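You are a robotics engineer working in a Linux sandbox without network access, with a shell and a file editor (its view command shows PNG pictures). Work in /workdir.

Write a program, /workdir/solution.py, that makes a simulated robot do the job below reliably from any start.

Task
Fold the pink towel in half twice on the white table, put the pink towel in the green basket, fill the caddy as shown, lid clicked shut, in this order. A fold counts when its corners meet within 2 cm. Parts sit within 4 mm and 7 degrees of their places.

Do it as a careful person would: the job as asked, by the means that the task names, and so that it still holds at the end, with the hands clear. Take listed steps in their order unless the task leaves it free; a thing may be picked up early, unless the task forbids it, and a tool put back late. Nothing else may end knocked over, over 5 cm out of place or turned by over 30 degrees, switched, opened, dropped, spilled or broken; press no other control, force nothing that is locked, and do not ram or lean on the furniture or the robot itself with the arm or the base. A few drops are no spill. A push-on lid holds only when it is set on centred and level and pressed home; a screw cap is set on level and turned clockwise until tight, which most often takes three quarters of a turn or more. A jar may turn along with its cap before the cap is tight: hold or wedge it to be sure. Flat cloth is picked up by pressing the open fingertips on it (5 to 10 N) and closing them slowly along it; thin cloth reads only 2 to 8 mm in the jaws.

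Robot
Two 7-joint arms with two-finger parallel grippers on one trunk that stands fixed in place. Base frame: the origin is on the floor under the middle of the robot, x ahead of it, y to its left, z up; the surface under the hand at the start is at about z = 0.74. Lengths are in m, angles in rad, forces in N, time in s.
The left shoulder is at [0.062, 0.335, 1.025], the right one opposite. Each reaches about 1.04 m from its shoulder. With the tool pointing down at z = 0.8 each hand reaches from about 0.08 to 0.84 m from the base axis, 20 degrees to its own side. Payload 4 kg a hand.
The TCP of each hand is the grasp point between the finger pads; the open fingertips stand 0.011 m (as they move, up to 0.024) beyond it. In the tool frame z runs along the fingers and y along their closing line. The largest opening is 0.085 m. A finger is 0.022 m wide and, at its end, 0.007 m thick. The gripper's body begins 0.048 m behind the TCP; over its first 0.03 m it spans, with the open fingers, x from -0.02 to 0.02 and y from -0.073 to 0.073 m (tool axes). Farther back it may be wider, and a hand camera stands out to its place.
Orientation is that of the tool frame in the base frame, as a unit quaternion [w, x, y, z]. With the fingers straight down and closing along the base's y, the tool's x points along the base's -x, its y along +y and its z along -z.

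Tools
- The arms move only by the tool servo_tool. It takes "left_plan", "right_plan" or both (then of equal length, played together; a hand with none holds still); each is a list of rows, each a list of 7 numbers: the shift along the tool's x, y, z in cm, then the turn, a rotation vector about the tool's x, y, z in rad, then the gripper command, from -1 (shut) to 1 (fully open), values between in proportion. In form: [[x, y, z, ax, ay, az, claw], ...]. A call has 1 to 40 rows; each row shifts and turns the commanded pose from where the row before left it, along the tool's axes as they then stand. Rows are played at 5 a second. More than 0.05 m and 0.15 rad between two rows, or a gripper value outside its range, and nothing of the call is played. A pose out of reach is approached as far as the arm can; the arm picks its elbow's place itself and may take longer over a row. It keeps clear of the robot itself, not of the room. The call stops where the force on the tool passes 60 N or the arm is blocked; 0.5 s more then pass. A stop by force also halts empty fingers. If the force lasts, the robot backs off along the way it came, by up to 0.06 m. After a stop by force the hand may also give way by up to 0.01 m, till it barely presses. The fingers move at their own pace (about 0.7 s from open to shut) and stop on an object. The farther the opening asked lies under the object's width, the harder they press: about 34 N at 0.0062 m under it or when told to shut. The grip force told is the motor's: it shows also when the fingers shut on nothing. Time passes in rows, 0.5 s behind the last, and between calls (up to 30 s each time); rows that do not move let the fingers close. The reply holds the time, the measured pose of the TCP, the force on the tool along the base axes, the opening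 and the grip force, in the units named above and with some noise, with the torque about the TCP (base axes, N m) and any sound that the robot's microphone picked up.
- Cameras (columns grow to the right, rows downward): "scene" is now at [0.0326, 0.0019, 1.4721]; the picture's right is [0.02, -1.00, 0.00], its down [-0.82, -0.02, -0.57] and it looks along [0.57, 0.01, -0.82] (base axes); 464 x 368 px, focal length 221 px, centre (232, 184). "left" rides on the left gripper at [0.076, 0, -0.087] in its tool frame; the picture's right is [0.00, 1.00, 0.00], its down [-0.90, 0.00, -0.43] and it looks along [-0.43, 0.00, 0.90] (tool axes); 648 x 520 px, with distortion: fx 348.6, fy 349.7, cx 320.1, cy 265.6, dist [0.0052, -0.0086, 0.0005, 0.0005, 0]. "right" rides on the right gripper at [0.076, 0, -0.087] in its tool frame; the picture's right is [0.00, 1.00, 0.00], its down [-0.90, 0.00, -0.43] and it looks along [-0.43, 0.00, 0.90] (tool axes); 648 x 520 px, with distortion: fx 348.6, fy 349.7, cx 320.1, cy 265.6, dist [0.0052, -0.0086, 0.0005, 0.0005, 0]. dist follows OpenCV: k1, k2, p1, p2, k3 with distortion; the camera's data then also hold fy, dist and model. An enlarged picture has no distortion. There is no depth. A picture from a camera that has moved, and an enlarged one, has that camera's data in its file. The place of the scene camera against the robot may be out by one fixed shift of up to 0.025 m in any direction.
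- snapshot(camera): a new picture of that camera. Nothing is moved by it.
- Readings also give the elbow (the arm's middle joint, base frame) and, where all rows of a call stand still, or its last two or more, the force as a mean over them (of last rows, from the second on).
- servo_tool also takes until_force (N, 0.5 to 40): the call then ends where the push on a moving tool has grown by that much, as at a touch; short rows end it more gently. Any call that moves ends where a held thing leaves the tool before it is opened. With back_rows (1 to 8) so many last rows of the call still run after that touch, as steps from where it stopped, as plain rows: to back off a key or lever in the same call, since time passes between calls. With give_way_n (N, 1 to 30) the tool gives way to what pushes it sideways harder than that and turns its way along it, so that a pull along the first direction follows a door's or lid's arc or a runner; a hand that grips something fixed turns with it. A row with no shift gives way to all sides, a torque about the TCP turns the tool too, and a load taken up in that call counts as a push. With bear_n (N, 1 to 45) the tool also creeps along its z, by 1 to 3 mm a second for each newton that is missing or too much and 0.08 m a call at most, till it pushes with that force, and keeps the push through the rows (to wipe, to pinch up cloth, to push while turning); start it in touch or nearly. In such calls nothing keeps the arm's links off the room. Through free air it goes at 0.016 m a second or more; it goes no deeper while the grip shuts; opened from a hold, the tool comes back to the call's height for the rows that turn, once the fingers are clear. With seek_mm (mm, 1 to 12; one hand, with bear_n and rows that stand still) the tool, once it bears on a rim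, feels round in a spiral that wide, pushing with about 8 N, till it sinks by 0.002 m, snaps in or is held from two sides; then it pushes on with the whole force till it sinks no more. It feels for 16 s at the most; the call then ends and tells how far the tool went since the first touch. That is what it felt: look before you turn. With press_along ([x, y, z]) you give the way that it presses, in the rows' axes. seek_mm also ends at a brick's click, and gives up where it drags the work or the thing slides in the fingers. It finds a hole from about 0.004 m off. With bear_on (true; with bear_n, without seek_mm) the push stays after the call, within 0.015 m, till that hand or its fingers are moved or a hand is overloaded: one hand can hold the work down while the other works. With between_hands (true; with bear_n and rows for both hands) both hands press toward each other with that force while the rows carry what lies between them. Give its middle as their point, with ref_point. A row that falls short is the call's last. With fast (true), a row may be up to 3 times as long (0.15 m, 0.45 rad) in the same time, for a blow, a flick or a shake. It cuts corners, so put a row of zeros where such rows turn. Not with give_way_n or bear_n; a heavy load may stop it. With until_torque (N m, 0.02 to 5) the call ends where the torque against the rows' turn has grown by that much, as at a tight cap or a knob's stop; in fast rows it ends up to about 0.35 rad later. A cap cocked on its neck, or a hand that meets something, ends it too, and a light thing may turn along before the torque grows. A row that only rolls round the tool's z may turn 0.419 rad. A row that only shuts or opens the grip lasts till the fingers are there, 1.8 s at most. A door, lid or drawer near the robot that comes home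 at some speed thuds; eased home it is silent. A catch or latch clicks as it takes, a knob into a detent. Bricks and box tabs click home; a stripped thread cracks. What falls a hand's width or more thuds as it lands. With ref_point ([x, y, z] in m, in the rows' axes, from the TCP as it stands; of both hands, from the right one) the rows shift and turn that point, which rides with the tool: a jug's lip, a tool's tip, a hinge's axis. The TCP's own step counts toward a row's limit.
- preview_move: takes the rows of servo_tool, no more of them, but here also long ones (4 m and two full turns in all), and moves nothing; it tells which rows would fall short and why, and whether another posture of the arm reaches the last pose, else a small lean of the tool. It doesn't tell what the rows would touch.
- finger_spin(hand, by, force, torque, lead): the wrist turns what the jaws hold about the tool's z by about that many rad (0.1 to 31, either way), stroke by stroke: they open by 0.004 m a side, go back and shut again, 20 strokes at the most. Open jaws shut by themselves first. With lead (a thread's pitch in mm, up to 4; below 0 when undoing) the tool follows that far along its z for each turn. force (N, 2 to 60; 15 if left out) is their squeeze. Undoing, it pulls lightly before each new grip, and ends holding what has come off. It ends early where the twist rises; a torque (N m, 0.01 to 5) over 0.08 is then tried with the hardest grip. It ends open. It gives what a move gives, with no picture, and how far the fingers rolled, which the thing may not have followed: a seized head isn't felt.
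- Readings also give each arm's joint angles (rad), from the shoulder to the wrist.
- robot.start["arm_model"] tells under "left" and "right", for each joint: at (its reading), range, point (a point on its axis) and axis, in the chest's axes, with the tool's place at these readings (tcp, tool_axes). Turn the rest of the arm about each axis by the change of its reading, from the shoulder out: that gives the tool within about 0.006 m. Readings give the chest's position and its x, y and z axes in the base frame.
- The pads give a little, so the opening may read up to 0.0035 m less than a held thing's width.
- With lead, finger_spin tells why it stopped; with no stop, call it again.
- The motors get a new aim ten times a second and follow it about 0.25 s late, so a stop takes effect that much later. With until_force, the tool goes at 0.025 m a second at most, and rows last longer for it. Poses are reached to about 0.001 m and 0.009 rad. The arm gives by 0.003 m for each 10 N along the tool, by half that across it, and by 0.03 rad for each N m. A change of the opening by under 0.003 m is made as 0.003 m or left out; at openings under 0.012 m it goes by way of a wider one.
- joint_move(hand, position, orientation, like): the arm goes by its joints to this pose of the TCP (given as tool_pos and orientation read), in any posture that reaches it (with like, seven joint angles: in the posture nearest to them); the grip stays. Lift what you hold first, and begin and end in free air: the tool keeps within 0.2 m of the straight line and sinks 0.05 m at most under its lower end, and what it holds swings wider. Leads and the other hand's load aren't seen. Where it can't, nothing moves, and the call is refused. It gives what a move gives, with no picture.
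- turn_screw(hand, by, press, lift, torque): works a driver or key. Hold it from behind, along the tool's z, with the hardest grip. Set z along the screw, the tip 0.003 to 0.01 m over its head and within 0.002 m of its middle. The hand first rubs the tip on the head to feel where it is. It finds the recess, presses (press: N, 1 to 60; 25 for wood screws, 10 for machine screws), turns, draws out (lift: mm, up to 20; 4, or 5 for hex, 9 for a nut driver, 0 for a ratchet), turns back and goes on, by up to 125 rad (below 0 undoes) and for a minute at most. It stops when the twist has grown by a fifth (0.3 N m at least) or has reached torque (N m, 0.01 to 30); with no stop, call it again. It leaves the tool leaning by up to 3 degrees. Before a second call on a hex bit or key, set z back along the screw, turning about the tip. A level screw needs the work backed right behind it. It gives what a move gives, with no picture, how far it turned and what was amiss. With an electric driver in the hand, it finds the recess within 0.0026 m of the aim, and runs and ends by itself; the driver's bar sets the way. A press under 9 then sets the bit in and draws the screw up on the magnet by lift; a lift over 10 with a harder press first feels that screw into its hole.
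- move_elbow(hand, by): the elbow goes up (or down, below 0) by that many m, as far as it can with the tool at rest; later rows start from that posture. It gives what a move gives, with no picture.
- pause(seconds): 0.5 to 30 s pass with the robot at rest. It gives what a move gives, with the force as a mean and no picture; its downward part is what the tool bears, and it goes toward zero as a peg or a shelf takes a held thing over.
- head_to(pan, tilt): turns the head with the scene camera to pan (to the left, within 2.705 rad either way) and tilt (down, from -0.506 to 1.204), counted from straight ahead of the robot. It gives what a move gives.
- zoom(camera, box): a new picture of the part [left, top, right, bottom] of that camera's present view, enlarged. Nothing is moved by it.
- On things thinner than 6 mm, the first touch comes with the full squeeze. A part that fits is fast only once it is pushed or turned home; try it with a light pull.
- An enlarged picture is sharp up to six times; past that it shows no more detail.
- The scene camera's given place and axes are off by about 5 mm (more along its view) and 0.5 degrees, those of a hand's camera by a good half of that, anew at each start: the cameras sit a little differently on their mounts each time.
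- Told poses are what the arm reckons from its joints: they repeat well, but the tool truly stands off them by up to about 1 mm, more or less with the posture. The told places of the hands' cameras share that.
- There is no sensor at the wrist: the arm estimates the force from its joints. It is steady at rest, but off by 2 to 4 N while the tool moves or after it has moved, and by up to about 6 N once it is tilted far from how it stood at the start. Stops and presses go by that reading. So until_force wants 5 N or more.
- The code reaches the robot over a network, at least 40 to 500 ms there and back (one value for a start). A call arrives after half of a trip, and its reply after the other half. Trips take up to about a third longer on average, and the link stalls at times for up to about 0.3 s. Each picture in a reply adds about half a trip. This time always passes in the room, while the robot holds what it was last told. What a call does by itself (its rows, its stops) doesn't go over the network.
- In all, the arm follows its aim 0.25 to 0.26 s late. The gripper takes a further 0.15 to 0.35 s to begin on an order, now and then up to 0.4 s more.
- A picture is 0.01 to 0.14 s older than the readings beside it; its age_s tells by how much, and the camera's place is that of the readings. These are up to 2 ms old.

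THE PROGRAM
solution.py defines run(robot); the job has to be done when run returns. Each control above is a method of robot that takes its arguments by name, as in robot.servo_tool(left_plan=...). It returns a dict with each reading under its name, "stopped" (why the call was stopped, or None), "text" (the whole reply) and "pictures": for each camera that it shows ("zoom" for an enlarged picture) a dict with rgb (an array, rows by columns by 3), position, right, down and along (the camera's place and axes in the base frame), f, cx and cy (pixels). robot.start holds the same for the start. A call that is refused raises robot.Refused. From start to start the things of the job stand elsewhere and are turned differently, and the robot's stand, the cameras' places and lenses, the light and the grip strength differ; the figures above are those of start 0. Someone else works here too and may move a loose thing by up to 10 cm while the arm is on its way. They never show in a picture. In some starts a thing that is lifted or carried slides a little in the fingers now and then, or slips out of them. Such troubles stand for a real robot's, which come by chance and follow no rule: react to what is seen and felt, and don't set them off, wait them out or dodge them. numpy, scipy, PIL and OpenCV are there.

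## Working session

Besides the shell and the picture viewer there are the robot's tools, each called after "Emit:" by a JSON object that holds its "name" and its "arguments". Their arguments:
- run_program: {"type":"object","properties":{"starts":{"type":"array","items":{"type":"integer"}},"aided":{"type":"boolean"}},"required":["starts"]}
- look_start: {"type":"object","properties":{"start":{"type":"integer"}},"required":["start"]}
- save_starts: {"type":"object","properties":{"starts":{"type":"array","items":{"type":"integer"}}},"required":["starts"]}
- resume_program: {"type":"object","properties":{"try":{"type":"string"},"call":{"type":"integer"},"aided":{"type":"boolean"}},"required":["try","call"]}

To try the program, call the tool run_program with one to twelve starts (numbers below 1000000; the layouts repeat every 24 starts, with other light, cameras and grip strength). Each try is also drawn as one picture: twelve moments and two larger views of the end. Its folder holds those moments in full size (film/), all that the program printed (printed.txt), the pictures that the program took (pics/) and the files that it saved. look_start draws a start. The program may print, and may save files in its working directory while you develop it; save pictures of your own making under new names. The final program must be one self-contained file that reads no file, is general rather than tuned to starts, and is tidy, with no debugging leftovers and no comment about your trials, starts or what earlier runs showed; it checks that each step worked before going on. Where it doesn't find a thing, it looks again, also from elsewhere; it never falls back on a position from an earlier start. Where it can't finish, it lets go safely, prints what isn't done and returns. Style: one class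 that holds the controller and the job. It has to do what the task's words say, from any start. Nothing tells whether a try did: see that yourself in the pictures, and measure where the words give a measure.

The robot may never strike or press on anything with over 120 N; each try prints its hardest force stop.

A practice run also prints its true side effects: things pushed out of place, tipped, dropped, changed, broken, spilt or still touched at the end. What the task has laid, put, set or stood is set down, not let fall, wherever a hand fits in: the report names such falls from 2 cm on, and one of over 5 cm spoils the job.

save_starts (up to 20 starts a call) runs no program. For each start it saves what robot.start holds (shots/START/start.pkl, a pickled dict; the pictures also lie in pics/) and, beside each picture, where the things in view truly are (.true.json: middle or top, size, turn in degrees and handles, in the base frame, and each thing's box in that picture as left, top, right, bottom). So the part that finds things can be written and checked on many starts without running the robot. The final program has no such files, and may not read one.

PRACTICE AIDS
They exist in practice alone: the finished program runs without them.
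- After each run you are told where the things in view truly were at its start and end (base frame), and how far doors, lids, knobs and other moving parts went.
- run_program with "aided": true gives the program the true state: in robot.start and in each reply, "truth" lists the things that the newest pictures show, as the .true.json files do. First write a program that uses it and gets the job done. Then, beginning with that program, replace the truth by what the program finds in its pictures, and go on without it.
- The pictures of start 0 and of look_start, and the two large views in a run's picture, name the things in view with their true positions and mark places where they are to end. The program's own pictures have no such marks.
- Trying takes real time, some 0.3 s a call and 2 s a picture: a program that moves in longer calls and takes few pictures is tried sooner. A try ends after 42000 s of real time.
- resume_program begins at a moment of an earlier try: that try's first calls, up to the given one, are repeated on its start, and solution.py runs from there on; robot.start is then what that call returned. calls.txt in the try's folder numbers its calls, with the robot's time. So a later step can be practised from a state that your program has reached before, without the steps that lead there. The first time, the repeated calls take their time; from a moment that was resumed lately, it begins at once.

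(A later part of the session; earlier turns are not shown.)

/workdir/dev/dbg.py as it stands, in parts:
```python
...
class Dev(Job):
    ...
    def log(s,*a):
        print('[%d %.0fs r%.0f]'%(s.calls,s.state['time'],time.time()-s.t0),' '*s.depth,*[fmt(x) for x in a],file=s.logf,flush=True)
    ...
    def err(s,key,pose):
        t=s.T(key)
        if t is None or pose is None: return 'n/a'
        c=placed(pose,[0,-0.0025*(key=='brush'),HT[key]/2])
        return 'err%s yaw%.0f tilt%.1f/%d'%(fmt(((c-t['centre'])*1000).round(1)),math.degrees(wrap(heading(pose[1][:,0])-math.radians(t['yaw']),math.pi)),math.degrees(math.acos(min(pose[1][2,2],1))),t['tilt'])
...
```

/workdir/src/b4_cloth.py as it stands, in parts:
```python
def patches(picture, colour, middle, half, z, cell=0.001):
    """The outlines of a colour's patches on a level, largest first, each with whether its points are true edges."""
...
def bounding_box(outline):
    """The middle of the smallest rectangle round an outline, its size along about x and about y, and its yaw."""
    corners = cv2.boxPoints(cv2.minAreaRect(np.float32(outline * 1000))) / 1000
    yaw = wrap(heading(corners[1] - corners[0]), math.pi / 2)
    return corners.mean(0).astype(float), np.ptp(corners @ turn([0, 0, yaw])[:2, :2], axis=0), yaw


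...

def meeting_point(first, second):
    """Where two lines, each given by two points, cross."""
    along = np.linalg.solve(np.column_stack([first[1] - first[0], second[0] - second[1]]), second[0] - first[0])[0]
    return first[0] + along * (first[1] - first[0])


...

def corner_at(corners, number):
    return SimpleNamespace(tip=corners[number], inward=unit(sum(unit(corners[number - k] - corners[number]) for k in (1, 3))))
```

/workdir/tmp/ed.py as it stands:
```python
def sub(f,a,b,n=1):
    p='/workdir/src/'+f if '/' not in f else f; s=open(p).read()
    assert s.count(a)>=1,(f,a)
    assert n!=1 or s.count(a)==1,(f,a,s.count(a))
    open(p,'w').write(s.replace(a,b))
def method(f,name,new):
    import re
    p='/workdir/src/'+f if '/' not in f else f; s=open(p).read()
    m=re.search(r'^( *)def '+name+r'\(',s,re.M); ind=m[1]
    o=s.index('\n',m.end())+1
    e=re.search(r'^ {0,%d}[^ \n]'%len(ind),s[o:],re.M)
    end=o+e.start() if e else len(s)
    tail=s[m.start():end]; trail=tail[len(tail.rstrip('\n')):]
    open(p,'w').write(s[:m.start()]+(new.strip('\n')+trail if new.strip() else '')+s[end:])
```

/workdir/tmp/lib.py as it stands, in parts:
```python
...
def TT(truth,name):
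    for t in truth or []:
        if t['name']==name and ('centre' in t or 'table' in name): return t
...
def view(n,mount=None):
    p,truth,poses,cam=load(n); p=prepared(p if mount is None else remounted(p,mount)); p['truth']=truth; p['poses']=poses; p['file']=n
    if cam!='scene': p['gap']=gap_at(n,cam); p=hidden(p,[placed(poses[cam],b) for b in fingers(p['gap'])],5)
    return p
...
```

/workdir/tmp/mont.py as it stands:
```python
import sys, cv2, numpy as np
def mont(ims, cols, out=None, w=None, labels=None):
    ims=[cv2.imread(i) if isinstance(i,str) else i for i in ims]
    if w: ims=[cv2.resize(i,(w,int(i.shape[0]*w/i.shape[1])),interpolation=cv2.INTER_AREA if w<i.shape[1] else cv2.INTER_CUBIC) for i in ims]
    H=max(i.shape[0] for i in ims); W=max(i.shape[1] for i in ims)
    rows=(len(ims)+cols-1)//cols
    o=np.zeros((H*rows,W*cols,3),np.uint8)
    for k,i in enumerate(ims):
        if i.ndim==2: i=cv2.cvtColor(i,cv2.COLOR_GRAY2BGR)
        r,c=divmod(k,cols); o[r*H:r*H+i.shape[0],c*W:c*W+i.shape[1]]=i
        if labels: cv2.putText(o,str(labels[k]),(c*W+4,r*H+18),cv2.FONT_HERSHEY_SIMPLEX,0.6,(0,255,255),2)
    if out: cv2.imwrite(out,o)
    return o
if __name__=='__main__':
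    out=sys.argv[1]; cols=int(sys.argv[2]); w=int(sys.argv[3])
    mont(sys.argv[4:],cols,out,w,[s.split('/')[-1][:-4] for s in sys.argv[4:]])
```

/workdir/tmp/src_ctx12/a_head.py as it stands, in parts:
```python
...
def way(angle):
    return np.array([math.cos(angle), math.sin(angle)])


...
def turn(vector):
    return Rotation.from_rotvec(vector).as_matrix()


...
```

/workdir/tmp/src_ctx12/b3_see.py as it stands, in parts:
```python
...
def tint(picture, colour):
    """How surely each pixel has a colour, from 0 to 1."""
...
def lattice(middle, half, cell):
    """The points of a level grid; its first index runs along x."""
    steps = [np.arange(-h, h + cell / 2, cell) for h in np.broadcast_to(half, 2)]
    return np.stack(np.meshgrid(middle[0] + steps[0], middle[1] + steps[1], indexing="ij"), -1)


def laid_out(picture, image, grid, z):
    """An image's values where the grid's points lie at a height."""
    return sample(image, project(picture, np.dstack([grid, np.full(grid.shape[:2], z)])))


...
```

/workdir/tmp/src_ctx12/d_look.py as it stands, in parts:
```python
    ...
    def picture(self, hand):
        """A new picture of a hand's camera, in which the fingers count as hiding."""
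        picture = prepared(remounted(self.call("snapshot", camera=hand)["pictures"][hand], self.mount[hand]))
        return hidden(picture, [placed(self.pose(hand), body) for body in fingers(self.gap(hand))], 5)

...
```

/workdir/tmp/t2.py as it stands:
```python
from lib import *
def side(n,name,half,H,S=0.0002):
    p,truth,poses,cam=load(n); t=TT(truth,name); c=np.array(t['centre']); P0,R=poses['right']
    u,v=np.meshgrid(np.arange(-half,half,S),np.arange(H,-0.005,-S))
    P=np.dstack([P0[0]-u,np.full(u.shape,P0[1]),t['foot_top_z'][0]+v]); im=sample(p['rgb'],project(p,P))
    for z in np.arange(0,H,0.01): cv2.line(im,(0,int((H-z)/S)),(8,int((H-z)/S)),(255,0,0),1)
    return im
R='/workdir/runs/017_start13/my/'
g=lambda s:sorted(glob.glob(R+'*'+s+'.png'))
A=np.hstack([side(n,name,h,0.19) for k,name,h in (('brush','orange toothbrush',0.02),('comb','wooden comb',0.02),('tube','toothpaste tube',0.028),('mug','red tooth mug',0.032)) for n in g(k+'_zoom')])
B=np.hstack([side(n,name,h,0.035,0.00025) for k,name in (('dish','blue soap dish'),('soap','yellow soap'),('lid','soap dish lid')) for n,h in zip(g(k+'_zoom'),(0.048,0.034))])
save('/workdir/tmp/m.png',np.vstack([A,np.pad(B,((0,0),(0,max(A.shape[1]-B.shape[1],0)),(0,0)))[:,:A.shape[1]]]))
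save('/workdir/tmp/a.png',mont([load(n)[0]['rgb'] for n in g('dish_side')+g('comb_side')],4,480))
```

```bash
cd /workdir && grep -hE '## (fold2|basket)' runs/054_start*/log.txt | cut -c1-200; grep -hE '## ' runs/05[05]_*/log.txt runs/06[0-5]_*/log.txt | cut -c1-200; grep -n '"stack"' -r tmp/src_ctx12 | head; cat dev/t2.py
```

```text
[185 499s r3719]  ## fold2 A [0.386 -0.01 0.743] (in,left) D C B [-13 5 5] [-16 25 22] [-1 28 33] spread 30
[204 549s r3973]  ## basket A [0.41 0.248 0.778] (in,left) D C B [-5 1 5] [-1 9 9] [16 8 24] spread 23
[164 408s r3208]  ## fold2 A [0.377 -0.076 0.743] (in,left) D C B [-2 4 7] [-3 14 33] [8 3 25] spread 15
[183 457s r3613]  ## basket A [0.336 0.252 0.747] (in,left) D C B [9 -5 11] [-3 5 29] [11 -10 16] spread 21
[263 672s r5471]  ## fold2 A [0.38 0.218 0.743] (in,left) D C B [-2 2 5] [14 -11 17] [36 -27 2] spread 48
[293 778s r5718]  ## fold2 A [0.461 -0.071 0.746] (in,left) D C B [-2 -4 5] [30 -15 7] [22 -20 12] spread 34
[312 834s r6010]  ## basket A [0.476 0.255 0.748] (in,left) D C B [-7 -8 12] [13 -14 11] [-4 -20 11] spread 21
[304 818s r6412]  ## fold2 A [0.458 0.132 0.743] (in,left) D C B [-11 5 6] [2 8 15] [-9 5 34] spread 13
[323 867s r6769]  ## basket A [0.443 0.443 0.75] (in,left) D C B [-5 -4 7] [0 -10 21] [1 -15 30] spread 15
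[255 630s r5164]  ## fold2 A [0.426 0.034 0.743] (in,left) D C B [-8 1 7] [7 1 13] [6 -7 14] spread 16
[274 678s r5397]  ## basket A [0.442 0.331 0.747] (in,left) D C B [-12 -5 10] [3 -14 9] [3 -23 6] spread 24
[2 225s r2]  ## fold1 D-A [0 -6 8] C-B [-7 9 12] AB 259
[18 270s r278]   ## thrown A [0.459 -0.011 0.743] (in,left) D C B [4 -4 3] [-67 -22 3] [-50 -31 10] spread 73
[40 318s r625]  ## fold2 A [0.452 0.001 0.743] (in,left) D C B [2 -2 6] [-9 23 27] [9 10 28] spread 27
[43 326s r644]  ## lower seen - A [-0.3943 -0.6222]
[60 368s r931]  ## basket A [0.432 0.267 0.755] (in,left) D C B [5 -8 18] [1 3 27] [20 -7 31] spread 21
[2 225s r3]  ## fold1 D-A [0 -6 8] C-B [-7 9 12] AB 259
[9 239s r112]  ## pinched [-94 95 -3] [-94 89 5] [-80 -98 13] [-77 -108 -3]
[11 241s r132]  ## low [-94 72 -48] [-96 68 -43] [-87 -80 -44] [-78 -89 -48]
[13 243s r160]  ## hang [-85 6 -102] [-84 19 -94] [-88 -30 -85] [-80 -3 -104]
[15 246s r195]  ## half [-85 -59 -68] [-81 -35 -68] [-86 -70 -61] [-79 -74 -68]
[18 250s r244]  ## down [-87 -98 -12] [-83 -74 -12] [-80 -102 9] [-78 -109 -9]
[23 259s r303]  ## fold2 A [0.455 0.003 0.743] D C B [4 24 0] [6 -5 19] [8 -11 3] spread 35
[15 336s r381]  ## flat [0.675 0.121 0.743] [0.349 0.131 0.743] [0.341 -0.111 0.744] [0.674 -0.138 0.751]
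[15 336s r381]  ## rect seen-true [-0 -3] [7 -10] [2 -13] [-0 -0] sides [319 245 331 256]
[35 403s r765]  ## fold1 D-A [-8 4 5] C-B [-7 10 9] AB 258
[35 403s r765]  ## rect seen-true [-8 2] [-0 -2] [-2 -6] [-9 4] sides [165 257 168 251]
[55 455s r1084]  ## fold2 A [0.489 -0.073 0.747] (in,left) D C B [7 25 -5] [-17 17 22] [2 -8 4] spread 33
[55 455s r1084]  ## rect seen-true [-19 -13] [-26 -38] [-2 -30] [-21 -5] sides [164 141 178 128]
[91 552s r2072]  ## basket A [0.412 0.262 0.753] (in,left) D C B [7 5 -6] [-16 17 9] [0 -7 3] spread 28
[1 404s r2]  ## var 0.125 0.06 0.7
[2 404s r4]  ## fold1 D-A [-8 4 5] C-B [-7 10 9] AB 258
[9 423s r173]  ## pinched gap 0.0113 ADCB [-46 105 -4] [-54 108 1] [-51 -90 8] [-45 -104 -4]
[12 429s r280]  ## hang gap 0.0113 ADCB [-46 18 -113] [-50 42 -104] [-54 -7 -87] [-41 8 -114]
[15 435s r383]  ## down gap 0.0096 ADCB [-50 -106 -8] [-57 -91 -12] [-52 -92 10] [-43 -113 -4]
[21 446s r447]  ## fold2 A [0.458 -0.062 0.747] (in,left) D C B [-7 15 -4] [-2 14 18] [7 -8 4] spread 27
[1 404s r2]  ## var 0.125 0.045 0.7
[2 404s r4]  ## fold1 D-A [-8 4 5] C-B [-7 10 9] AB 258
[9 421s r125]  ## pinched gap 0.0096 ADCB [-46 108 -5] [-54 111 -0] [-52 -94 6] [-45 -106 -5]
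[12 427s r212]  ## hang gap 0.0084 ADCB [-42 -5 -117] [-43 6 -114] [-62 -25 -87] [-38 -12 -117]
[15 434s r319]  ## down gap 0.0084 ADCB [-50 -113 -10] [-55 -94 -13] [-63 -87 9] [-44 -117 -5]
[21 444s r384]  ## fold2 A [0.46 -0.069 0.745] (in,left) D C B [-6 18 -2] [-14 23 18] [6 -4 6] spread 34
[1 404s r2]  ## var 0.145 0.06 0.4
[2 404s r4]  ## fold1 D-A [-8 4 5] C-B [-7 10 9] AB 258
[9 423s r154]  ## pinched gap 0.0115 ADCB [-32 104 -4] [-40 107 1] [-33 -90 7] [-27 -104 -4]
[12 429s r225]  ## hang gap 0.0115 ADCB [-43 -0 -107] [-40 10 -106] [-48 -13 -82] [-37 -11 -108]
[14 433s r284]  ## down gap 0.0115 ADCB [-52 -98 -7] [-48 -90 -12] [-55 -80 11] [-44 -105 -3]
[20 444s r340]  ## fold2 A [0.436 -0.057 0.748] (in,left) D C B [3 9 -5] [-4 18 16] [7 -7 4] spread 27
[1 404s r2]  ## var 0.14 0.083 0.5
[2 404s r4]  ## fold1 D-A [-8 4 5] C-B [-7 10 9] AB 258
[10 425s r165]  ## pinched gap 0.0115 ADCB [-36 90 -4] [-44 92 1] [-40 -71 8] [-35 -83 -4]
[15 436s r324]  ## down gap 0.0108 ADCB [-41 -90 -10] [-48 -72 -13] [-40 -77 9] [-34 -96 -6]
[21 446s r376]  ## fold2 A [0.452 -0.048 0.746] (in,left) D C B [-8 19 -2] [1 13 18] [8 -6 4] spread 30
[1 404s r2]  ## var 0.11 0.083 0.5
[2 404s r4]  ## fold1 D-A [-8 4 5] C-B [-7 10 9] AB 258
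[10 424s r157]  ## pinched gap 0.0125 ADCB [-54 97 -4] [-61 101 1] [-57 -80 8] [-48 -91 -4]
[15 435s r315]  ## down gap 0.0115 ADCB [-59 -91 -11] [-67 -65 -14] [-56 -81 3] [-35 -97 -8]
[21 447s r390]  ## fold2 A [0.463 -0.046 0.745] (in,left) D C B [-8 26 -2] [2 9 15] [22 -8 3] spread 45
tmp/src_ctx12/e_towel.py:433:        self.take_corners({"left": corner}, GRABS["stack"], look=False)
tmp/src_ctx12/b2_things.py:110:    "stack": {"bite": 0.028, "width": 0.084, "level": 0.752}}.items()}
VARS=[(0.14,0.083,0.5),(0.11,0.083,0.5)]
def run(robot):
    s=Dev(robot); state0(s)
    def go():
        d,w,lean=VARS[(RUN-64)%len(VARS)]; s.log('## var',d,w,lean)
        s.overview(s.lane.middle,0.2); name_corners(s); report(s,'fold1')
        corners=np.array([[0.4778,0.1243],[0.4774,-0.1323],[0.6458,-0.1318],[0.6432,0.119]])+[0.085-d,0]
        GRABS['two layers'].width=w; GRABS['two layers'].gaps=(0.002,0.03); plan=FOLDS[1]; plan.lean=lean; plan.lead=0.009; plan.end=(0.18+0.085-d,0.05)
        carry=s.carry; n=[0]
        def shot(tag):
            s.overview(s.tips('left')[:2],0.2); c=K(s)[s.ids]-s.tips('left'); s.log('##',tag,'gap',s.gap('left'),'ADCB',*[(x*1000).round() for x in c])
        def carry2(*a):
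            n[0] or shot('pinched'); carry(*a); n[0]+=1
            if n[0]==2: shot('down')
        s.carry=carry2
        def rect(middle,size,z):
            s.look('left',at(middle,z),0.3,-1.2); framed(s,'fold2',0.0)
        s.rectangle=rect
        s.fold(plan,corners)
    guarded(s,go)
```

```bash
cd /workdir && for r in 055 056 057 058 059 060 061 062 063 064 065; do d=$(ls -d runs/${r}_*|head -1); echo $d $(stat -c '%y' $d/solution.py 2>/dev/null| cut -c12-19) $(stat -c '%w %y' $d/log.txt | cut -c12-19,47-55) $(tail -1 $d/log.txt | cut -c1-20); done; ls runs/061_start0; head -3 runs/061_start0/calls.txt; tail -3 runs/061_start0/calls.txt
```

```text
runs/055_start9 19:04:19 19:39:57 19:45:00 [23 259s r303] ## f
runs/056_start0 20:04:14 20:32:44 20:56:35
runs/057_start0 21:02:54 21:02:59 21:21:17 [61 441s r1098] ##
runs/058_start0 21:36:18 21:37:51 21:38:04
runs/059_start0 21:56:32 22:00:47 22:13:15 [25 382s r747] carr
runs/060_start0 22:27:40 22:27:52 23:03:04 [98 564s r2112] TOW
runs/061_start0 23:07:31 23:23:11 23:30:38 [21 446s r447] ## f
runs/062_start0 23:32:17 23:32:20 23:38:44 [21 444s r384] ## f
runs/063_start0 23:40:27 23:40:30 23:46:10 [20 444s r340] ## f
runs/064_start0 23:49:36 23:49:38 23:55:54 [21 446s r376] ## f
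runs/065_start0 23:57:24 23:57:27 00:03:56 [21 447s r390] ## f
calls.txt
film
film.png
log.txt
moves.pkl
my
pics
printed.txt
solution.py
1 8.3 s joint_move
2 16.8 s joint_move
3 18.4 s head_to
173 445.0 s servo_tool
174 446.2 s servo_tool
175 446.5 s snapshot
```

```bash
cd /workdir && cat > tmp/f2.py <<'E'
import re,glob,sys,numpy as np
for f in sorted(glob.glob('runs/%s_start*/log.txt'%sys.argv[1])):
    L=open(f).read().split('\n')
    for i,l in enumerate(L):
        if '## fold1' in l:
            tw=[x for x in L[:i] if 'TOWEL' in x][-1]
            c=np.array([[float(v) for v in m.split()] for m in re.findall(r'\[([-\d. e]+)\]',tw.split('TOWEL')[1])])
            g=next((x for x in L[i:] if ' gather ' in x),None); r=next((x for x in L[i:] if '## fold2' in x),None)
            if not g or not r: continue
            tip=np.array([float(v) for v in re.findall(r'\[([-\d. e]+)\]',g.split('gather')[1])[0].split()])
            o=np.argsort(-c[:,1]); l_,r_=c[o[:2]].mean(0),c[o[2:]].mean(0); u=(l_-r_)[:2]/np.linalg.norm((l_-r_)[:2]); m=(l_+r_)[:2]/2
            print(f[5:17],'off y %.1f x %.1f'%((tip[:2]-m)@u*1000,(tip[:2]-m)@[u[1],-u[0]]*1000),'yaw %.1f'%np.degrees(np.arctan2(-u[0],u[1])),g.split('gather')[1][:10],'z %.4f'%tip[2],r.split('D C B')[1])
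E
python3 tmp/f2.py 066; grep -n -A22 '## fold1' runs/066_start21/log.txt | sed -n 1,26p | cut -c1-220
```

```text
066_start12/ off y -12.5 x -30.0 yaw 0.1  (0.0108)  z 0.7456  [-3 29 0] [2 30 15] [-18 19 11] spread 30
066_start21/ off y -12.5 x -28.1 yaw -0.5  (0.0097)  z 0.7457  [9 33 -1] [14 37 11] [-9 27 8] spread 40
066_start21/ off y -11.4 x -28.2 yaw 0.7  (0.0111)  z 0.7459  [2 31 2] [0 29 16] [-22 17 10] spread 31
066_start23/ off y -11.1 x -28.7 yaw 0.7  (0.01) ([ z 0.7476  [1 31 0] [3 33 23] [-8 25 10] spread 33
066_start3/l off y -13.5 x -23.3 yaw -0.6  (0.0071)  z 0.7494  [8 34 -3] [14 43 -4] [-7 30 7] spread 45
066_start3/l off y -10.3 x -28.8 yaw 0.6  (0.0112)  z 0.7462  [-1 19 -10] [20 32 -3] [4 28 2] spread 38
066_start5/l off y -12.1 x -29.7 yaw 0.4  (0.0104)  z 0.7467  [8 30 0] [19 37 15] [-4 28 11] spread 42
066_start8/l off y -9.4 x -27.8 yaw -1.1  (0.0121)  z 0.7458  [-5 26 -3] [-5 26 15] [-25 16 9] spread 30
86:[127 331s r2506]  ## fold1 D-A [10 -5 1] C-B [12 -6 9] AB 254
87-[127 331s r2506]  ## rect seen-true [10 -4] [0 1] [1 2] [13 -4] sides [169 258 170 254]
88-[133 348s r2613]   gather (0.0097) ([0.6058 -0.036 0.7457])
89-[133 348s r2613]  take_corners gaps (0.0097) bite (0) shift [-0.0141 0.0079]
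90-[134 352s r2649]  carry (0.0092) ([0.5912 -0.1234 0.8652])
91-[136 357s r2693]  carry (0.0092) ([0.5907 0.0284 0.7557])
92-[142 368s r2743]   TOWEL [0.658 -0.051 0.757] [0.653 -0.055 0.745] [0.644 -0.088 0.746] [0.635 -0.061 0.754] open 0.26 top 0.776 SPREAD 0.03956
93-[142 368s r2744]  !! rectangle RuntimeError('the towel does not lie as an even rectangle')
94-[142 368s r2744]  ## fold2 A [0.644 -0.088 0.746] (in,left) D C B [9 33 -1] [14 37 11] [-9 27 8] spread 40
95-[142 368s r2744]  hang_anew
96-[142 368s r2744]   lift_towel
97-[145 374s r2760]    TOWEL [0.658 -0.051 0.757] [0.653 -0.055 0.745] [0.644 -0.088 0.746] [0.635 -0.061 0.754] open 0.26 top 0.776 SPREAD 0.03956
98-[145 374s r2760]    lift_by <tip=[0.5101 -0.1107] inward=[0.4326 0.9016] angle=1.613 flaw=0.0009795> <> [0.5768 -0.0264]
99-[148 383s r2785]       TOWEL [0.658 -0.051 0.757] [0.653 -0.055 0.745] [0.644 -0.088 0.746] [0.635 -0.061 0.754] open 0.26 top 0.776 SPREAD 0.03956
100-[148 383s r2785]      seen_anew left [0.5101 -0.1107] -> <tip=[0.5019 -0.1163] inward=[0.3653 0.9309] angle=1.59 flaw=0.0002207>
101-[152 411s r3005]      gather (0.004) ([0.509 -0.099 0.7413])
102-[152 411s r3005]     take_corners gaps (0.004) bite (0.02) shift [-0.0153 0.0068]
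103-[153 419s r3068]     carry (0.0032) ([0.4935 0.2007 1.189])
104-[153 419s r3068]  opposite_corner
105-[155 425s r3136]     > move_elbow left hand out of reach, approached as far as the arm can: row 1
106-[155 425s r3136]    carry (0.0027) ([0.5358 0.231 0.9301])
107-[156 425s r3140]    TOWEL [0.481 0.188 0.807] [0.607 0.09 0.747] [0.56 0.078 0.743] [0.475 0.207 0.814] open 0.18 top 0.953 SPREAD 0.1764
108-[156 425s r3140]   trail 0.405 true [0.133 0.141 0.242 0.243]
--
160:[233 657s r6216]  ## fold1 D-A [13 -6 0] C-B [9 -4 12] AB 258
161-[233 657s r6216]  ## rect seen-true [14 -4] [1 2] [1 2] [10 -2] sides [168 256 171 255]
```

```bash
cd /workdir && ls runs/060_start0/my | grep png | tr '\n' ' '; python3 tmp/mont.py tmp/a.png 3 560 $(ls runs/060_start0/my/*peek*.png | head -6)
```

```text
013_rectangle.png 015_rectangle.png 033_rectangle.png 035_rectangle.png 051_rectangle.png 055_rectangle.png 058_find_basket.png 061_corner_view.png 063_peek.png 065_peek.png 068_check2.png 091_corner_view.png 093_peek.png 095_peek.png 098_check2.png 
```

View /workdir/tmp/a.png

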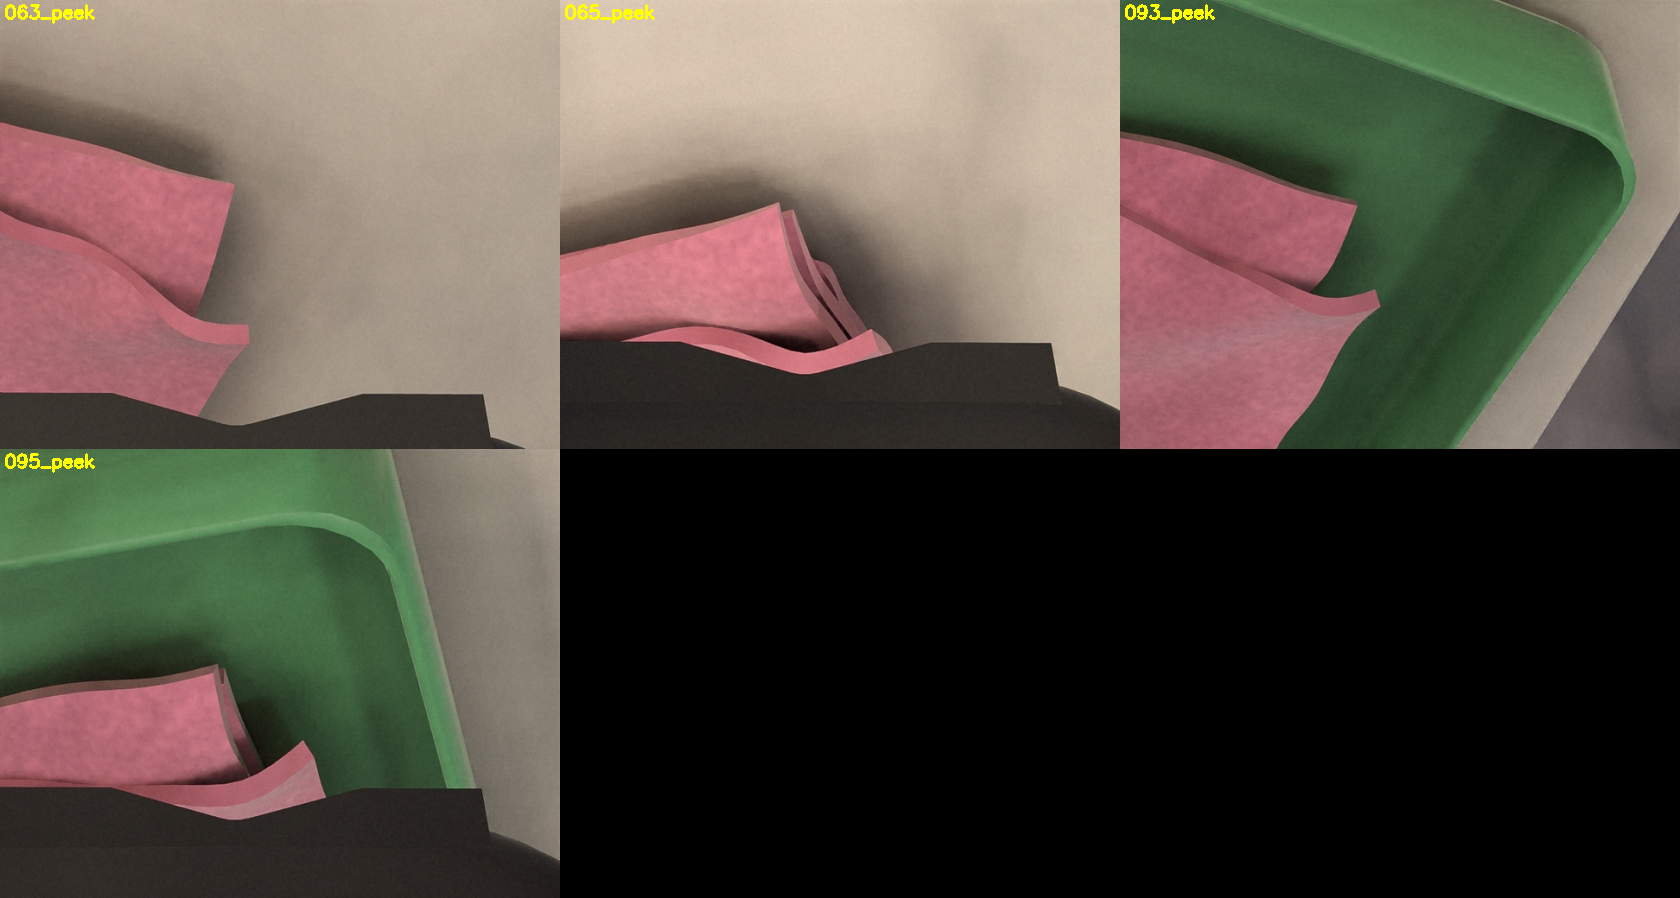

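```bash
cd /workdir && cp -r src tmp/src_ctx13; grep -E 'mark_lane|find_basket' runs/066_start21/log.txt; sed -n 66,80p runs/066_start21/log.txt | cut -c1-200; cat tmp/lib.py; cat src/d_look.py; cat src/b1_view.py
```

```text
[10 24s r64]   find_basket ([0.525 0.3171] [0.2175 0.2466] 0.1419) (0.527 0.315 0.76)
[14 32s r90]   mark_lane 0.1797 -0.23 0.4163 [0.5663 -0.0203]
[91 217s r1702]   take_corners gaps (0.004) bite (0.016) shift [-0.0141 0.0079]
[91 217s r1702]   hang_and_lay
[92 225s r1821]    carry (0.004 0.004) ([0.6995 0.0851 0.8373] [0.6991 -0.1255 0.8318])
[93 225s r1825]     TOWEL [0.453 -0.138 0.743] [0.47 0.12 0.747] [0.687 0.098 0.845] [0.688 -0.136 0.853] open 0.78 top 0.853 SPREAD 0.3362
[93 225s r1825]    near_corners (<tip=[0.4693 0.1261] inward=[0.6211 -0.7837] angle=1.57 flaw=0.0002527> <tip=[0.4512 -0.1371] inward=[0.727 0.6866] angle=1.562 flaw=0.0003442>)
[94 229s r1887]    carry (0.004 0.004) ([0.765 0.0865 1.099] [0.7644 -0.1271 1.101])
[96 235s r1993]    carry (0.0044 0.004) ([0.4202 0.0908 0.769] [0.4219 -0.1277 0.7673])
[96 235s r1993]    let_go right left
[105 256s r2091]   TOWEL [0.726 -0.151 0.749] [0.728 0.108 0.743] [0.402 0.118 0.749] [0.391 -0.125 0.747] open 0.99 top 0.75 SPREAD 0.4211
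[107 264s r2112]   TOWEL [0.726 -0.151 0.749] [0.728 0.108 0.743] [0.402 0.118 0.749] [0.391 -0.125 0.747] open 0.99 top 0.75 SPREAD 0.4211
[107 264s r2112]  rectangle ([0.4074 0.1149] [0.3957 -0.1341] [0.7269 -0.1507] [0.7293 0.106]) sides [0.322 0.2493 0.3316 0.2566]
[107 264s r2112]  ## flat [0.402 0.118 0.749] [0.728 0.108 0.743] [0.726 -0.151 0.749] [0.391 -0.125 0.747]
[107 264s r2112]  ## rect seen-true [5 -3] [1 -2] [1 0] [5 -9] sides [322 249 332 257]
[114 291s r2243]   gather (0.0063 0.0071) ([0.5674 0.0668 0.7436] [0.5609 -0.0996 0.7433])
[114 291s r2243]  take_corners gaps (0.0063 0.0071) bite (0 0) shift [-0.0141 0.0079]
import sys,glob,pickle,json,os
sys.path.insert(0,'/workdir/tmp')
src=''.join(open(f).read() for f in sorted(glob.glob('/workdir/src/[a-y]*_*.py')))
exec(compile(src,'src','exec'))
np.set_printoptions(precision=4,suppress=True,linewidth=200)
def load(n):
    n=n.rsplit('.',1)[0] if n.endswith(('.png','.pkl')) else n
    c,truth,poses,cam=pickle.load(open(n+'.pkl','rb')); c=dict(c); c['rgb']=np.ascontiguousarray(cv2.imread(n+'.png')[:,:,::-1]); return c,truth,poses,cam
def TT(truth,name):
    for t in truth or []:
        if t['name']==name and ('centre' in t or 'table' in name): return t
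def save(n,rgb): cv2.imwrite(n,np.ascontiguousarray(rgb[:,:,::-1]) if rgb.ndim==3 else rgb)
def mont(ims,cols,w=None):
    ims=[np.dstack([i]*3) if i.ndim==2 else i for i in ims]
    if w: ims=[cv2.resize(i,(w,int(i.shape[0]*w/i.shape[1])),interpolation=cv2.INTER_AREA) for i in ims]
    H=max(i.shape[0] for i in ims); W=max(i.shape[1] for i in ims); rows=-(-len(ims)//cols); o=np.zeros((rows*H,cols*W,3),np.uint8)
    for k,i in enumerate(ims): o[k//cols*H:k//cols*H+i.shape[0],k%cols*W:k%cols*W+i.shape[1]]=i
    return o
def label(im,t,y=14,c=(255,255,0)):
    im=np.ascontiguousarray(im); cv2.putText(im,str(t),(3,y),0,0.5,c,1,cv2.LINE_AA); return im
NAMES={'dish':'blue soap dish','soap':'yellow soap','lid':'soap dish lid','mug':'red tooth mug','tube':'toothpaste tube','comb':'wooden comb','brush':'orange toothbrush'}
_mv={}
def gap_at(n,hand):
    d=n.split('/my/')[0]; k=int(n.split('/my/')[1].split('_')[0])
    if d not in _mv:
        L=[]; f=open(d+'/moves.pkl','rb')
        while True:
            try: L.append(pickle.load(f))
            except EOFError: break
        _mv[d]=L
    return [m for m in _mv[d] if m[0]<k][-1][4][hand+'_opening']
def view(n,mount=None):
    p,truth,poses,cam=load(n); p=prepared(p if mount is None else remounted(p,mount)); p['truth']=truth; p['poses']=poses; p['file']=n
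    if cam!='scene': p['gap']=gap_at(n,cam); p=hidden(p,[placed(poses[cam],b) for b in fingers(p['gap'])],5)
    return p
def tpose(truth,key):
    t=TT(truth,NAMES.get(key,'wash caddy'))
    if t is None: return None
    P=standing(t['centre'],t['foot_top_z'][0],math.radians(t['yaw']))
    return (placed(P,[0,0.0025,0]),P[1]) if key=='brush' else P
def draw(p,items):
    im=p['rgb'].copy(); im[p['open']<0.5]=im[p['open']<0.5]//2+np.array([60,0,60],np.uint8)
    for key,pose in items:
        if pose is None: continue
        if key=='caddy':
            for u,v in project(p,placed(pose,CADDY_EDGES[0])): cv2.circle(im,(int(u*8),int(v*8)),6,(255,0,0),-1,cv2.LINE_AA,3)
        else:
            for pc in PARTS[key].pieces: cv2.polylines(im,[cv2.convexHull((project(p,placed(pose,pc))*8).astype(np.int32))],True,(0,255,255),1,cv2.LINE_AA,3)
    return im
def yaw_of(pose): return heading(pose[1][:,0])
    # ------------------------------------------------------------------ looking

    def picture(self, hand):
        """A new picture of a hand's camera, in which the fingers count as hiding."""
        picture = prepared(remounted(self.call("snapshot", camera=hand)["pictures"][hand], self.mount[hand]))
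        return hidden(picture, [placed(self.pose(hand), body) for body in fingers(self.gap(hand))], 5)

    def look(self, hand, target, distance, yaw, pitch=0.25):
        """A picture of a place from above, which shows it just over the fingers."""
        axes = tool_axes(yaw, pitch * way(yaw))
        tips = target - axes @ (CAMERA_PLACE + distance * np.array([-0.3, 0, 0.954]) - [0, 0, fingertip(FULL_OPENING)])
        place, axes, opening = self.reaching(hand, tips, yaw, pitch * way(yaw), FULL_OPENING)
        self.swing(hand, place, axes, opening)
        if np.linalg.norm(place - self.pose(hand)[0]) > 0.01:
            self.move(hand, place, axes)
        return self.picture(hand)

    def turn_head(self, target):
        sight = at(target, TABLE_Z) - self.scene["position"]
        self.call("head_to", pan=heading(sight), tilt=min(math.atan2(-sight[2], np.linalg.norm(sight[:2])), 1.2))
        self.scene = prepared(self.call("snapshot", camera="scene")["pictures"]["scene"])

    def overview(self, middle, half):
        """An enlarged picture of the scene camera round a place on the table."""
        target = at(middle - self.scene_shift, TABLE_Z)
        size = np.array(self.scene["open"].shape[::-1])
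        reach = size * min(self.scene["f"] * half / np.linalg.norm(target - self.scene["position"]) / size[1], 0.5)
        centre = np.clip(project(self.scene, [target])[0], reach, size - reach)
        zoom = self.call("zoom", camera="scene", box=[*map(float, centre - reach), *map(float, centre + reach)])
        picture = prepared(zoom["pictures"]["zoom"])
        return {**picture, "position": picture["position"] + at(self.scene_shift, 0)}

    def sight(self, colour, middle, half, least):
        """About where the largest patch of a colour lies; the head turns further till it sees one, then a hand looks."""
        for aside in (0.0, 0.3, -0.3, None):
            if aside is None:
                picture = self.look("left" if middle[1] > 0.1 else "right", at(middle, TABLE_Z), 0.5, 0.0)
            else:
                self.turn_head(middle + [0, aside])
                picture = self.overview(middle, max(half))
            found = patches(picture, colour, middle, half, TABLE_Z + 0.02, 0.003)
            if found and area(found[0][0]) > least:
                return bounding_box(found[0][0])[0]
        raise RuntimeError(f"nothing {colour} is to be seen on the table")

    def find_basket(self, near):
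        """Notes the middle, size and yaw of the basket's rim."""
        for yaw in (0.0, -0.7, 0.7, 0.0):
            found = patches(self.look("left", at(near, RIM_Z), 0.4, yaw), "green", near, 0.3, RIM_Z, 0.002)
            if found:
                near, size, _ = self.basket = bounding_box(found[0][0])
                if size.min() > 0.19 and found[0][1].mean() > 0.8:
                    return
        raise RuntimeError("the green basket is not to be found")

    def find_parts(self, keys, near, half):
        """Notes where parts stand near a place, looking from more sides while one is missing."""
        pictures, missing = [], list(keys)
        for yaws in ((0.0, 1.2), (-1.2,), (0.6,)):
            pictures += [self.look("right", at(near, TRAY_Z + 0.03), 0.4, yaw) for yaw in yaws]
            for key in list(missing):
                pose, belief = find_part(PARTS[key], pictures, near, half)
                if belief > 0.25:
                    self.loose[key] = (pose[0], self.tray[1]) if self.tray and PARTS[key].nestle else pose
                    missing.remove(key)
            if not missing:
                break
        return missing

    def survey(self):
        """Finds the basket, the tray and the parts, and the lane between them in which the towel is folded."""
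        self.park(*HANDS)
        near = self.sight("green", np.array([0.5, 0.25]), (0.3, 0.6), 0.01)
        dish = self.sight("blue", near - [0.04, 0.6], (0.15, 0.4), 0.0012)
        self.find_basket(near)
        if "dish" in self.find_parts(PARTS, dish + [0.095, -0.02], (0.17, 0.24)):
            raise RuntimeError("the soap dish is not to be found")
        yaw = wrap(heading(self.loose["dish"][1][:, 0]) + math.pi / 2, math.pi) - math.pi / 2
        self.tray = standing(placed(standing(self.loose["dish"][0], 0, yaw), at(-DISH_ON_TRAY, 0)), TABLE_Z, yaw)
        self.mark_lane()
        self.caddy_spot = np.array([max(self.lane.front + 0.07, 0.41), self.tray[0][1] - 0.34])
        self.turn_head(self.lane.middle)

    def mark_lane(self):
        middle, size, yaw = self.basket
        rim = placed(standing(middle, 0, yaw), block((-size[0] / 2, size[0] / 2), [-size[1] / 2], [0]))
        edge = placed(self.tray, block([-TRAY[0] / 2], (-TRAY[1] / 2, TRAY[1] / 6), [0]))
        left, right = rim[:, 1].min(), edge[:, 1].max()
        front = max(middle[0] - size[0] / 2, 0.29)
        self.lane = SimpleNamespace(left=left, right=right, front=front,
                                    middle=np.array([front + 0.15, max(left - 0.2, (left + right) / 2 - 0.012)]))

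def camera_axes(picture):
    return np.array([picture["right"], picture["down"], picture["along"]], float)


def lens(picture):
    matrix = np.array([[picture["f"], 0, picture["cx"]], [0, picture.get("fy", picture["f"]), picture["cy"]], [0, 0, 1]])
    return matrix, np.array(picture.get("dist", [0.0] * 5), float)


def project(picture, points):
    """Pixels of points of the base frame; what lies behind the camera falls far outside the picture."""
    local = (np.asarray(points, float) - picture["position"]) @ camera_axes(picture).T
    matrix, (k1, k2, p1, p2, k3) = lens(picture)
    x, y = (np.clip(local[..., i] / np.maximum(local[..., 2], 1e-4), -2, 2) for i in (0, 1))
    r2 = x * x + y * y
    radial = 1 + r2 * (k1 + r2 * (k2 + r2 * k3))
    x, y = (x * radial + 2 * p1 * x * y + p2 * (r2 + 2 * x * x), y * radial + p1 * (r2 + 2 * y * y) + 2 * p2 * x * y)
    pixels = np.stack([x * matrix[0, 0] + matrix[0, 2], y * matrix[1, 1] + matrix[1, 2]], -1)
    pixels[(local[..., 2] < 0.01) | (r2 > 3)] = -1e4
    return pixels


def rays(picture, pixels):
    flat = cv2.undistortPoints(np.asarray(pixels, float).reshape(-1, 1, 2), *lens(picture)).reshape(-1, 2)
    return np.column_stack([flat, np.ones(len(flat))]) @ camera_axes(picture)


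def on_plane(picture, pixels, z):
    lines = rays(picture, pixels)
    return picture["position"] + lines * ((z - picture["position"][2]) / np.minimum(lines[:, 2], -1e-3))[:, None]


def sample(image, pixels, outside=0):
    """The image's values at pixels (rows by columns by 2)."""
    pixels = np.asarray(pixels, np.float32)
    return cv2.remap(image, pixels[..., 0], pixels[..., 1], cv2.INTER_LINEAR, borderValue=(outside,) * 3)
```

```bash
cd /workdir && cat > tmp/e.py <<'E'
exec(open('tmp/ed.py').read())
s=open('src/b4_cloth.py').read()
i=s.index('def meeting_point'); j=s.index('def corner_at')
s=s[:i]+'''def rectangle_in(picture, near, size, z):
    """The pose of a rectangle of that size on the towel, fitted mainly to its far part; and how far the two differ."""
    def outside(values, points):
        return (np.abs((points - values[:2]) @ turn([0, 0, values[2]])[:2, :2]) - size / 2).max(-1)

    found = patches(picture, "pink", near, 0.3, z)
    if not found:
        raise RuntimeError("the towel is not to be seen")
    middle, _, yaw = bounding_box(found[0][0])
    values, points = [*middle, yaw], found[0][0][found[0][1]]
    weights = np.where((points - middle) @ way(yaw) > -0.2 * size[0], 1, 0.15)
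    for scale in (0.01, 0.002):
        values = optimize.least_squares(lambda values: np.sqrt(weights * np.log1p((outside(values, points) / scale) ** 2)),
                                        values).x
    grid = lattice(middle, size.max(), 0.002)
    seen, inside = laid_out(picture, picture["open"], grid, z) > 0.99, outside(values, grid) < 0
    cloth = laid_out(picture, tint(picture, "pink"), grid, z) > 0.5
    return values, np.sum(seen & (cloth ^ inside)) / np.sum(seen & inside)


'''+s[j:]
open('src/b4_cloth.py','w').write(s)
E
python3 tmp/e.py; cat > tmp/rt.py <<'E'
from lib import *
import time
ims=[]
for f in sorted(glob.glob('runs/066_start*/my/*_rectangle.png')):
    p=view(f); t=TT(p['truth'],'pink towel'); c=np.array(t['own_corners']); o=t['lies_open']
    size,z=(np.array([.338,.258]),.744) if o>.7 else (np.array([.168,.258]),.748) if o>.4 else (np.array([.17,.125]),.755)
    t0=time.time(); v,d=rectangle_in(p,np.array(t['centre'][:2]),size,z)
    R=turn([0,0,v[2]])[:2,:2]; loc=(c[:,:2]-v[:2])@R; err=loc-np.sign(loc)*size/2
    order=np.lexsort((c[:,2],-np.sign(loc[:,1]),-np.sign(loc[:,0])))
    print(f[9:-14],'%.2f'%o,'diff %.3f'%d,'yaw %.1f'%np.degrees(v[2]),(v[:2]*1000).round(),*[(e*1000).round() for e in err[order]],'%.1fs'%(time.time()-t0))
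E
PYTHONPATH=tmp python3 tmp/rt.py
```

```text
Traceback (most recent call last):
  File "/workdir/tmp/rt.py", line 1, in <module>
    from lib import *
  File "/workdir/tmp/lib.py", line 4, in <module>
    exec(compile(src,'src','exec'))
    ~~~~^^^^^^^^^^^^^^^^^^^^^^^^^^^
  File "src", line 7, in <module>
ModuleNotFoundError: No module named 'cv2'
```

```bash
cd /workdir && echo "PP=$PYTHONPATH"; python3 tmp/rt.py
```

```text
start0/my/115 0.94 diff 0.078 yaw 3.0 [501.  12.] [-51. -20.] [ 2. -3.] [17.  5.] [ 4. 22.] 0.1s
start0/my/161 0.89 diff 0.125 yaw -5.7 [483.  -0.] [ 9. -1.] [-28.   5.] [ 31. -13.] [30. 10.] 0.1s
start0/my/263 1.00 diff 0.050 yaw -0.2 [510.  -3.] [-1. -2.] [ 2. -2.] [14. -5.] [2. 9.] 0.1s
start12/my/105 0.99 diff 0.025 yaw -4.9 [451.  -4.] [-8. -2.] [-4. -1.] [-2. -1.] [-4. 14.] 0.1s
start12/my/107 0.99 diff 0.023 yaw -5.0 [449.  -8.] [-7.  3.] [-2.  3.] [-1.  3.] [-2. 18.] 0.1s
start12/my/125 0.51 diff 0.059 yaw 0.3 [445.  -6.] [-12.   2.] [-5. -3.] [-15.   3.] [-5. -1.] 0.1s
start12/my/127 0.51 diff 0.057 yaw 0.3 [443. -10.] [-10.   5.] [-3.  0.] [-13.   7.] [-3.  2.] 0.1s
start12/my/143 0.26 diff 0.132 yaw 18.2 [448.  -6.] [-9.  4.] [-15. -24.] [-26.  -0.] [-4.  4.] 0.1s
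start12/my/244 0.96 diff 0.044 yaw 1.7 [435.  -6.] [-7. -1.] [-6. -1.] [36. 14.] [-3. 22.] 0.1s
start12/my/291 0.96 diff 0.052 yaw 1.2 [445.  -1.] [-6.  0.] [-8. -1.] [14.  2.] [-4. 26.] 0.1s
start21/my/105 0.99 diff 0.052 yaw -0.9 [557. -18.] [ 0. -1.] [ 2. -2.] [12.  4.] [ 5. 19.] 0.1s
start21/my/107 0.99 diff 0.052 yaw -0.9 [560. -15.] [-3. -3.] [-1. -4.] [9. 2.] [ 2. 17.] 0.1s
start21/my/125 0.52 diff 0.026 yaw 0.0 [554. -24.] [-8.  1.] [ 2. -4.] [-11.   5.] [ 1. -1.] 0.1s
start21/my/127 0.52 diff 0.025 yaw -0.0 [556. -22.] [-11.  -1.] [-1. -6.] [-13.   3.] [-1. -3.] 0.1s
start21/my/142 0.26 diff 0.092 yaw 18.8 [557. -26.] [-3.  4.] [-22. -24.] [-22.   4.] [3. 6.] 0.1s
start21/my/211 0.99 diff 0.034 yaw 0.4 [553.  -8.] [ 1. -3.] [ 1. -2.] [10.  2.] [4. 9.] 0.1s
start21/my/213 0.99 diff 0.031 yaw 0.3 [556.  -5.] [-2. -4.] [-1. -3.] [ 7. -1.] [2. 6.] 0.1s
start21/my/231 0.52 diff 0.027 yaw 0.0 [554. -21.] [ 1. -3.] [-12.   3.] [-7.  3.] [ 2. -1.] 0.1s
start21/my/233 0.52 diff 0.018 yaw 0.2 [557. -19.] [-2. -5.] [-15.   1.] [-10.   1.] [-1. -3.] 0.1s
start21/my/248 0.27 diff 0.107 yaw 17.9 [556. -23.] [ -7. -22.] [5. 7.] [-22.   1.] [2. 5.] 0.1s
start23/my/103 1.00 diff 0.023 yaw -1.4 [433. 160.] [-6. -3.] [-4. -2.] [ 2. -3.] [-2. 11.] 0.1s
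start23/my/105 1.00 diff 0.024 yaw -1.4 [437. 156.] [-10.   1.] [-9.  2.] [-2.  1.] [-6. 15.] 0.1s
start23/my/123 0.51 diff 0.046 yaw -0.3 [430. 160.] [-5. -3.] [-13.   3.] [-5.  6.] [-3. -1.] 0.1s
start23/my/125 0.51 diff 0.041 yaw -0.1 [433. 158.] [-7. -1.] [-15.   5.] [-9.  8.] [-7.  1.] 0.1s
start23/my/141 0.27 diff 0.105 yaw 19.8 [432. 156.] [-8.  3.] [-20. -26.] [-19.   0.] [-6.  4.] 0.1s
start3/my/144 0.92 diff 0.126 yaw 0.8 [545. 172.] [-5.  0.] [-10.   3.] [17.  4.] [-2. 56.] 0.1s
start3/my/192 0.98 diff 0.057 yaw 0.3 [545. 179.] [-4.  3.] [-6.  5.] [11. 11.] [-2. 25.] 0.1s
start3/my/194 0.98 diff 0.067 yaw 0.3 [538. 179.] [4. 3.] [1. 5.] [18. 11.] [ 6. 25.] 0.1s
start3/my/212 0.51 diff 0.025 yaw 0.9 [553. 167.] [-4.  1.] [-16.   5.] [-8.  7.] [-25.   4.] 0.1s
start3/my/214 0.51 diff 0.028 yaw 0.8 [546. 167.] [3. 0.] [-9.  5.] [-1.  6.] [-18.   4.] 0.1s
start3/my/239 0.25 diff 0.228 yaw 22.8 [553. 166.] [-9. 18.] [-18.  12.] [-38. -16.] [-33.  14.] 0.1s
start3/my/312 0.98 diff 0.049 yaw -0.9 [551. 180.] [-6. -2.] [-3.  0.] [6. 6.] [-3. 19.] 0.1s
start3/my/314 0.98 diff 0.056 yaw -0.8 [544. 179.] [ 2. -2.] [4. 0.] [14.  7.] [ 5. 20.] 0.1s
start3/my/332 0.52 diff 0.016 yaw -0.3 [553. 168.] [-15.   4.] [-6. -2.] [-10.  12.] [-4.  1.] 0.1s
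start3/my/334 0.52 diff 0.017 yaw -0.4 [547. 169.] [-9.  3.] [ 0. -3.] [-3. 11.] [3. 0.] 0.1s
start3/my/351 0.25 diff 0.135 yaw 11.5 [547. 164.] [-23.   3.] [-0. 11.] [-26. -16.] [-17.  11.] 0.1s
start5/my/084 0.90 diff 0.142 yaw 0.9 [425.  65.] [ 0. -1.] [-1.  2.] [23. 17.] [ 9. 59.] 0.1s
start5/my/129 0.98 diff 0.056 yaw 2.5 [417.  75.] [ 1. -0.] [ 3. -2.] [16.  5.] [ 3. 17.] 0.1s
start5/my/131 0.98 diff 0.065 yaw 2.3 [421.  77.] [-4. -1.] [-1. -2.] [11.  3.] [-1. 15.] 0.1s
start5/my/150 0.51 diff 0.024 yaw 0.3 [426.  56.] [-9.  3.] [ 3. -1.] [-6.  7.] [0. 0.] 0.1s
start5/my/152 0.51 diff 0.020 yaw 0.2 [429.  58.] [-13.   2.] [-1. -2.] [-9.  6.] [-3. -1.] 0.1s
start5/my/169 0.26 diff 0.146 yaw 19.4 [430.  49.] [-26. -21.] [-9.  4.] [-21.   6.] [4. 7.] 0.1s
start8/my/263 0.97 diff 0.042 yaw 1.7 [559. -50.] [-7. -5.] [-4. -5.] [6. 4.] [-0. 14.] 0.1s
start8/my/265 0.97 diff 0.043 yaw 1.6 [560. -56.] [-8.  1.] [-5.  1.] [ 5. 10.] [-1. 20.] 0.1s
start8/my/283 0.52 diff 0.040 yaw -0.5 [559. -46.] [-9. -6.] [-3. -5.] [-14.  -4.] [-4. -5.] 0.1s
start8/my/285 0.52 diff 0.042 yaw -0.4 [561. -52.] [-11.  -0.] [-5.  1.] [-16.   2.] [-6.  1.] 0.1s
start8/my/300 0.25 diff 0.220 yaw 19.8 [560. -52.] [-7.  3.] [-11. -23.] [-29.   0.] [-7.  3.] 0.1s
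```

```bash
cd /workdir && cat > tmp/f1b.py <<'E'
import re,glob,sys,numpy as np
V=lambda s:np.array([[float(v) for v in m.split()] for m in re.findall(r'\[([-\d. e]+)\]',s)])
for f in sorted(glob.glob('runs/%s_start*/log.txt'%sys.argv[1])):
    L=open(f).read().split('\n')
    for i,l in enumerate(L):
        if '## flat' in l and '## rect' in L[i+1]:
            A,D,C,B=V(l.split('flat')[1])[:,:2]
            g=next((x for x in L[i:] if ' gather ' in x),None); r=next((x for x in L[i:] if '## fold1' in x),None)
            if not r: continue
            tl,tr=V(g.split('gather')[1])[:,:2]
            u=(D-C)/np.linalg.norm(D-C); n=np.array([u[1],-u[0]])
            print(f[5:17],'from far %.1f %.1f'%((D-tl)@n*1000,(D-tr)@n*1000),'len %.0f %.0f'%((D-A)@n*1000,(C-B)@n*1000),'y %.0f %.0f'%((tl-(D+C)/2)@u*1000,(tr-(D+C)/2)@u*1000),g.split('gather')[1][:16],r.split('fold1')[1])
E
python3 tmp/f1b.py 066
```

```text
066_start12/ from far 163.0 167.3 len 332 337 y 88 -80  (0.0064 0.0064)  D-A [7 -5 3] C-B [10 -4 7] AB 257
066_start21/ from far 160.3 165.5 len 326 335 y 87 -79  (0.0063 0.0071)  D-A [10 -5 1] C-B [12 -6 9] AB 254
066_start21/ from far 165.4 167.4 len 329 335 y 86 -81  (0.004 0.0061)   D-A [13 -6 0] C-B [9 -4 12] AB 258
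066_start23/ from far 161.9 165.1 len 330 335 y 86 -83  (0.0056 0.0052)  D-A [8 -6 -1] C-B [2 -7 12] AB 255
066_start3/l from far 160.7 164.6 len 324 334 y 83 -84  (0.0043 0.0041)  D-A [12 -4 0] C-B [17 3 0] AB 259
066_start3/l from far 160.4 166.5 len 325 337 y 92 -75  (0.0064 0.0052)  D-A [9 -6 17] C-B [6 -11 5] AB 250
066_start5/l from far 161.3 165.8 len 323 337 y 83 -83  (0.0061 0.004)   D-A [12 -4 1] C-B [6 -7 6] AB 254
066_start8/l from far 158.8 166.4 len 325 334 y 89 -79  (0.004 0.0043)   D-A [6 1 11] C-B [10 -1 10] AB 256
```

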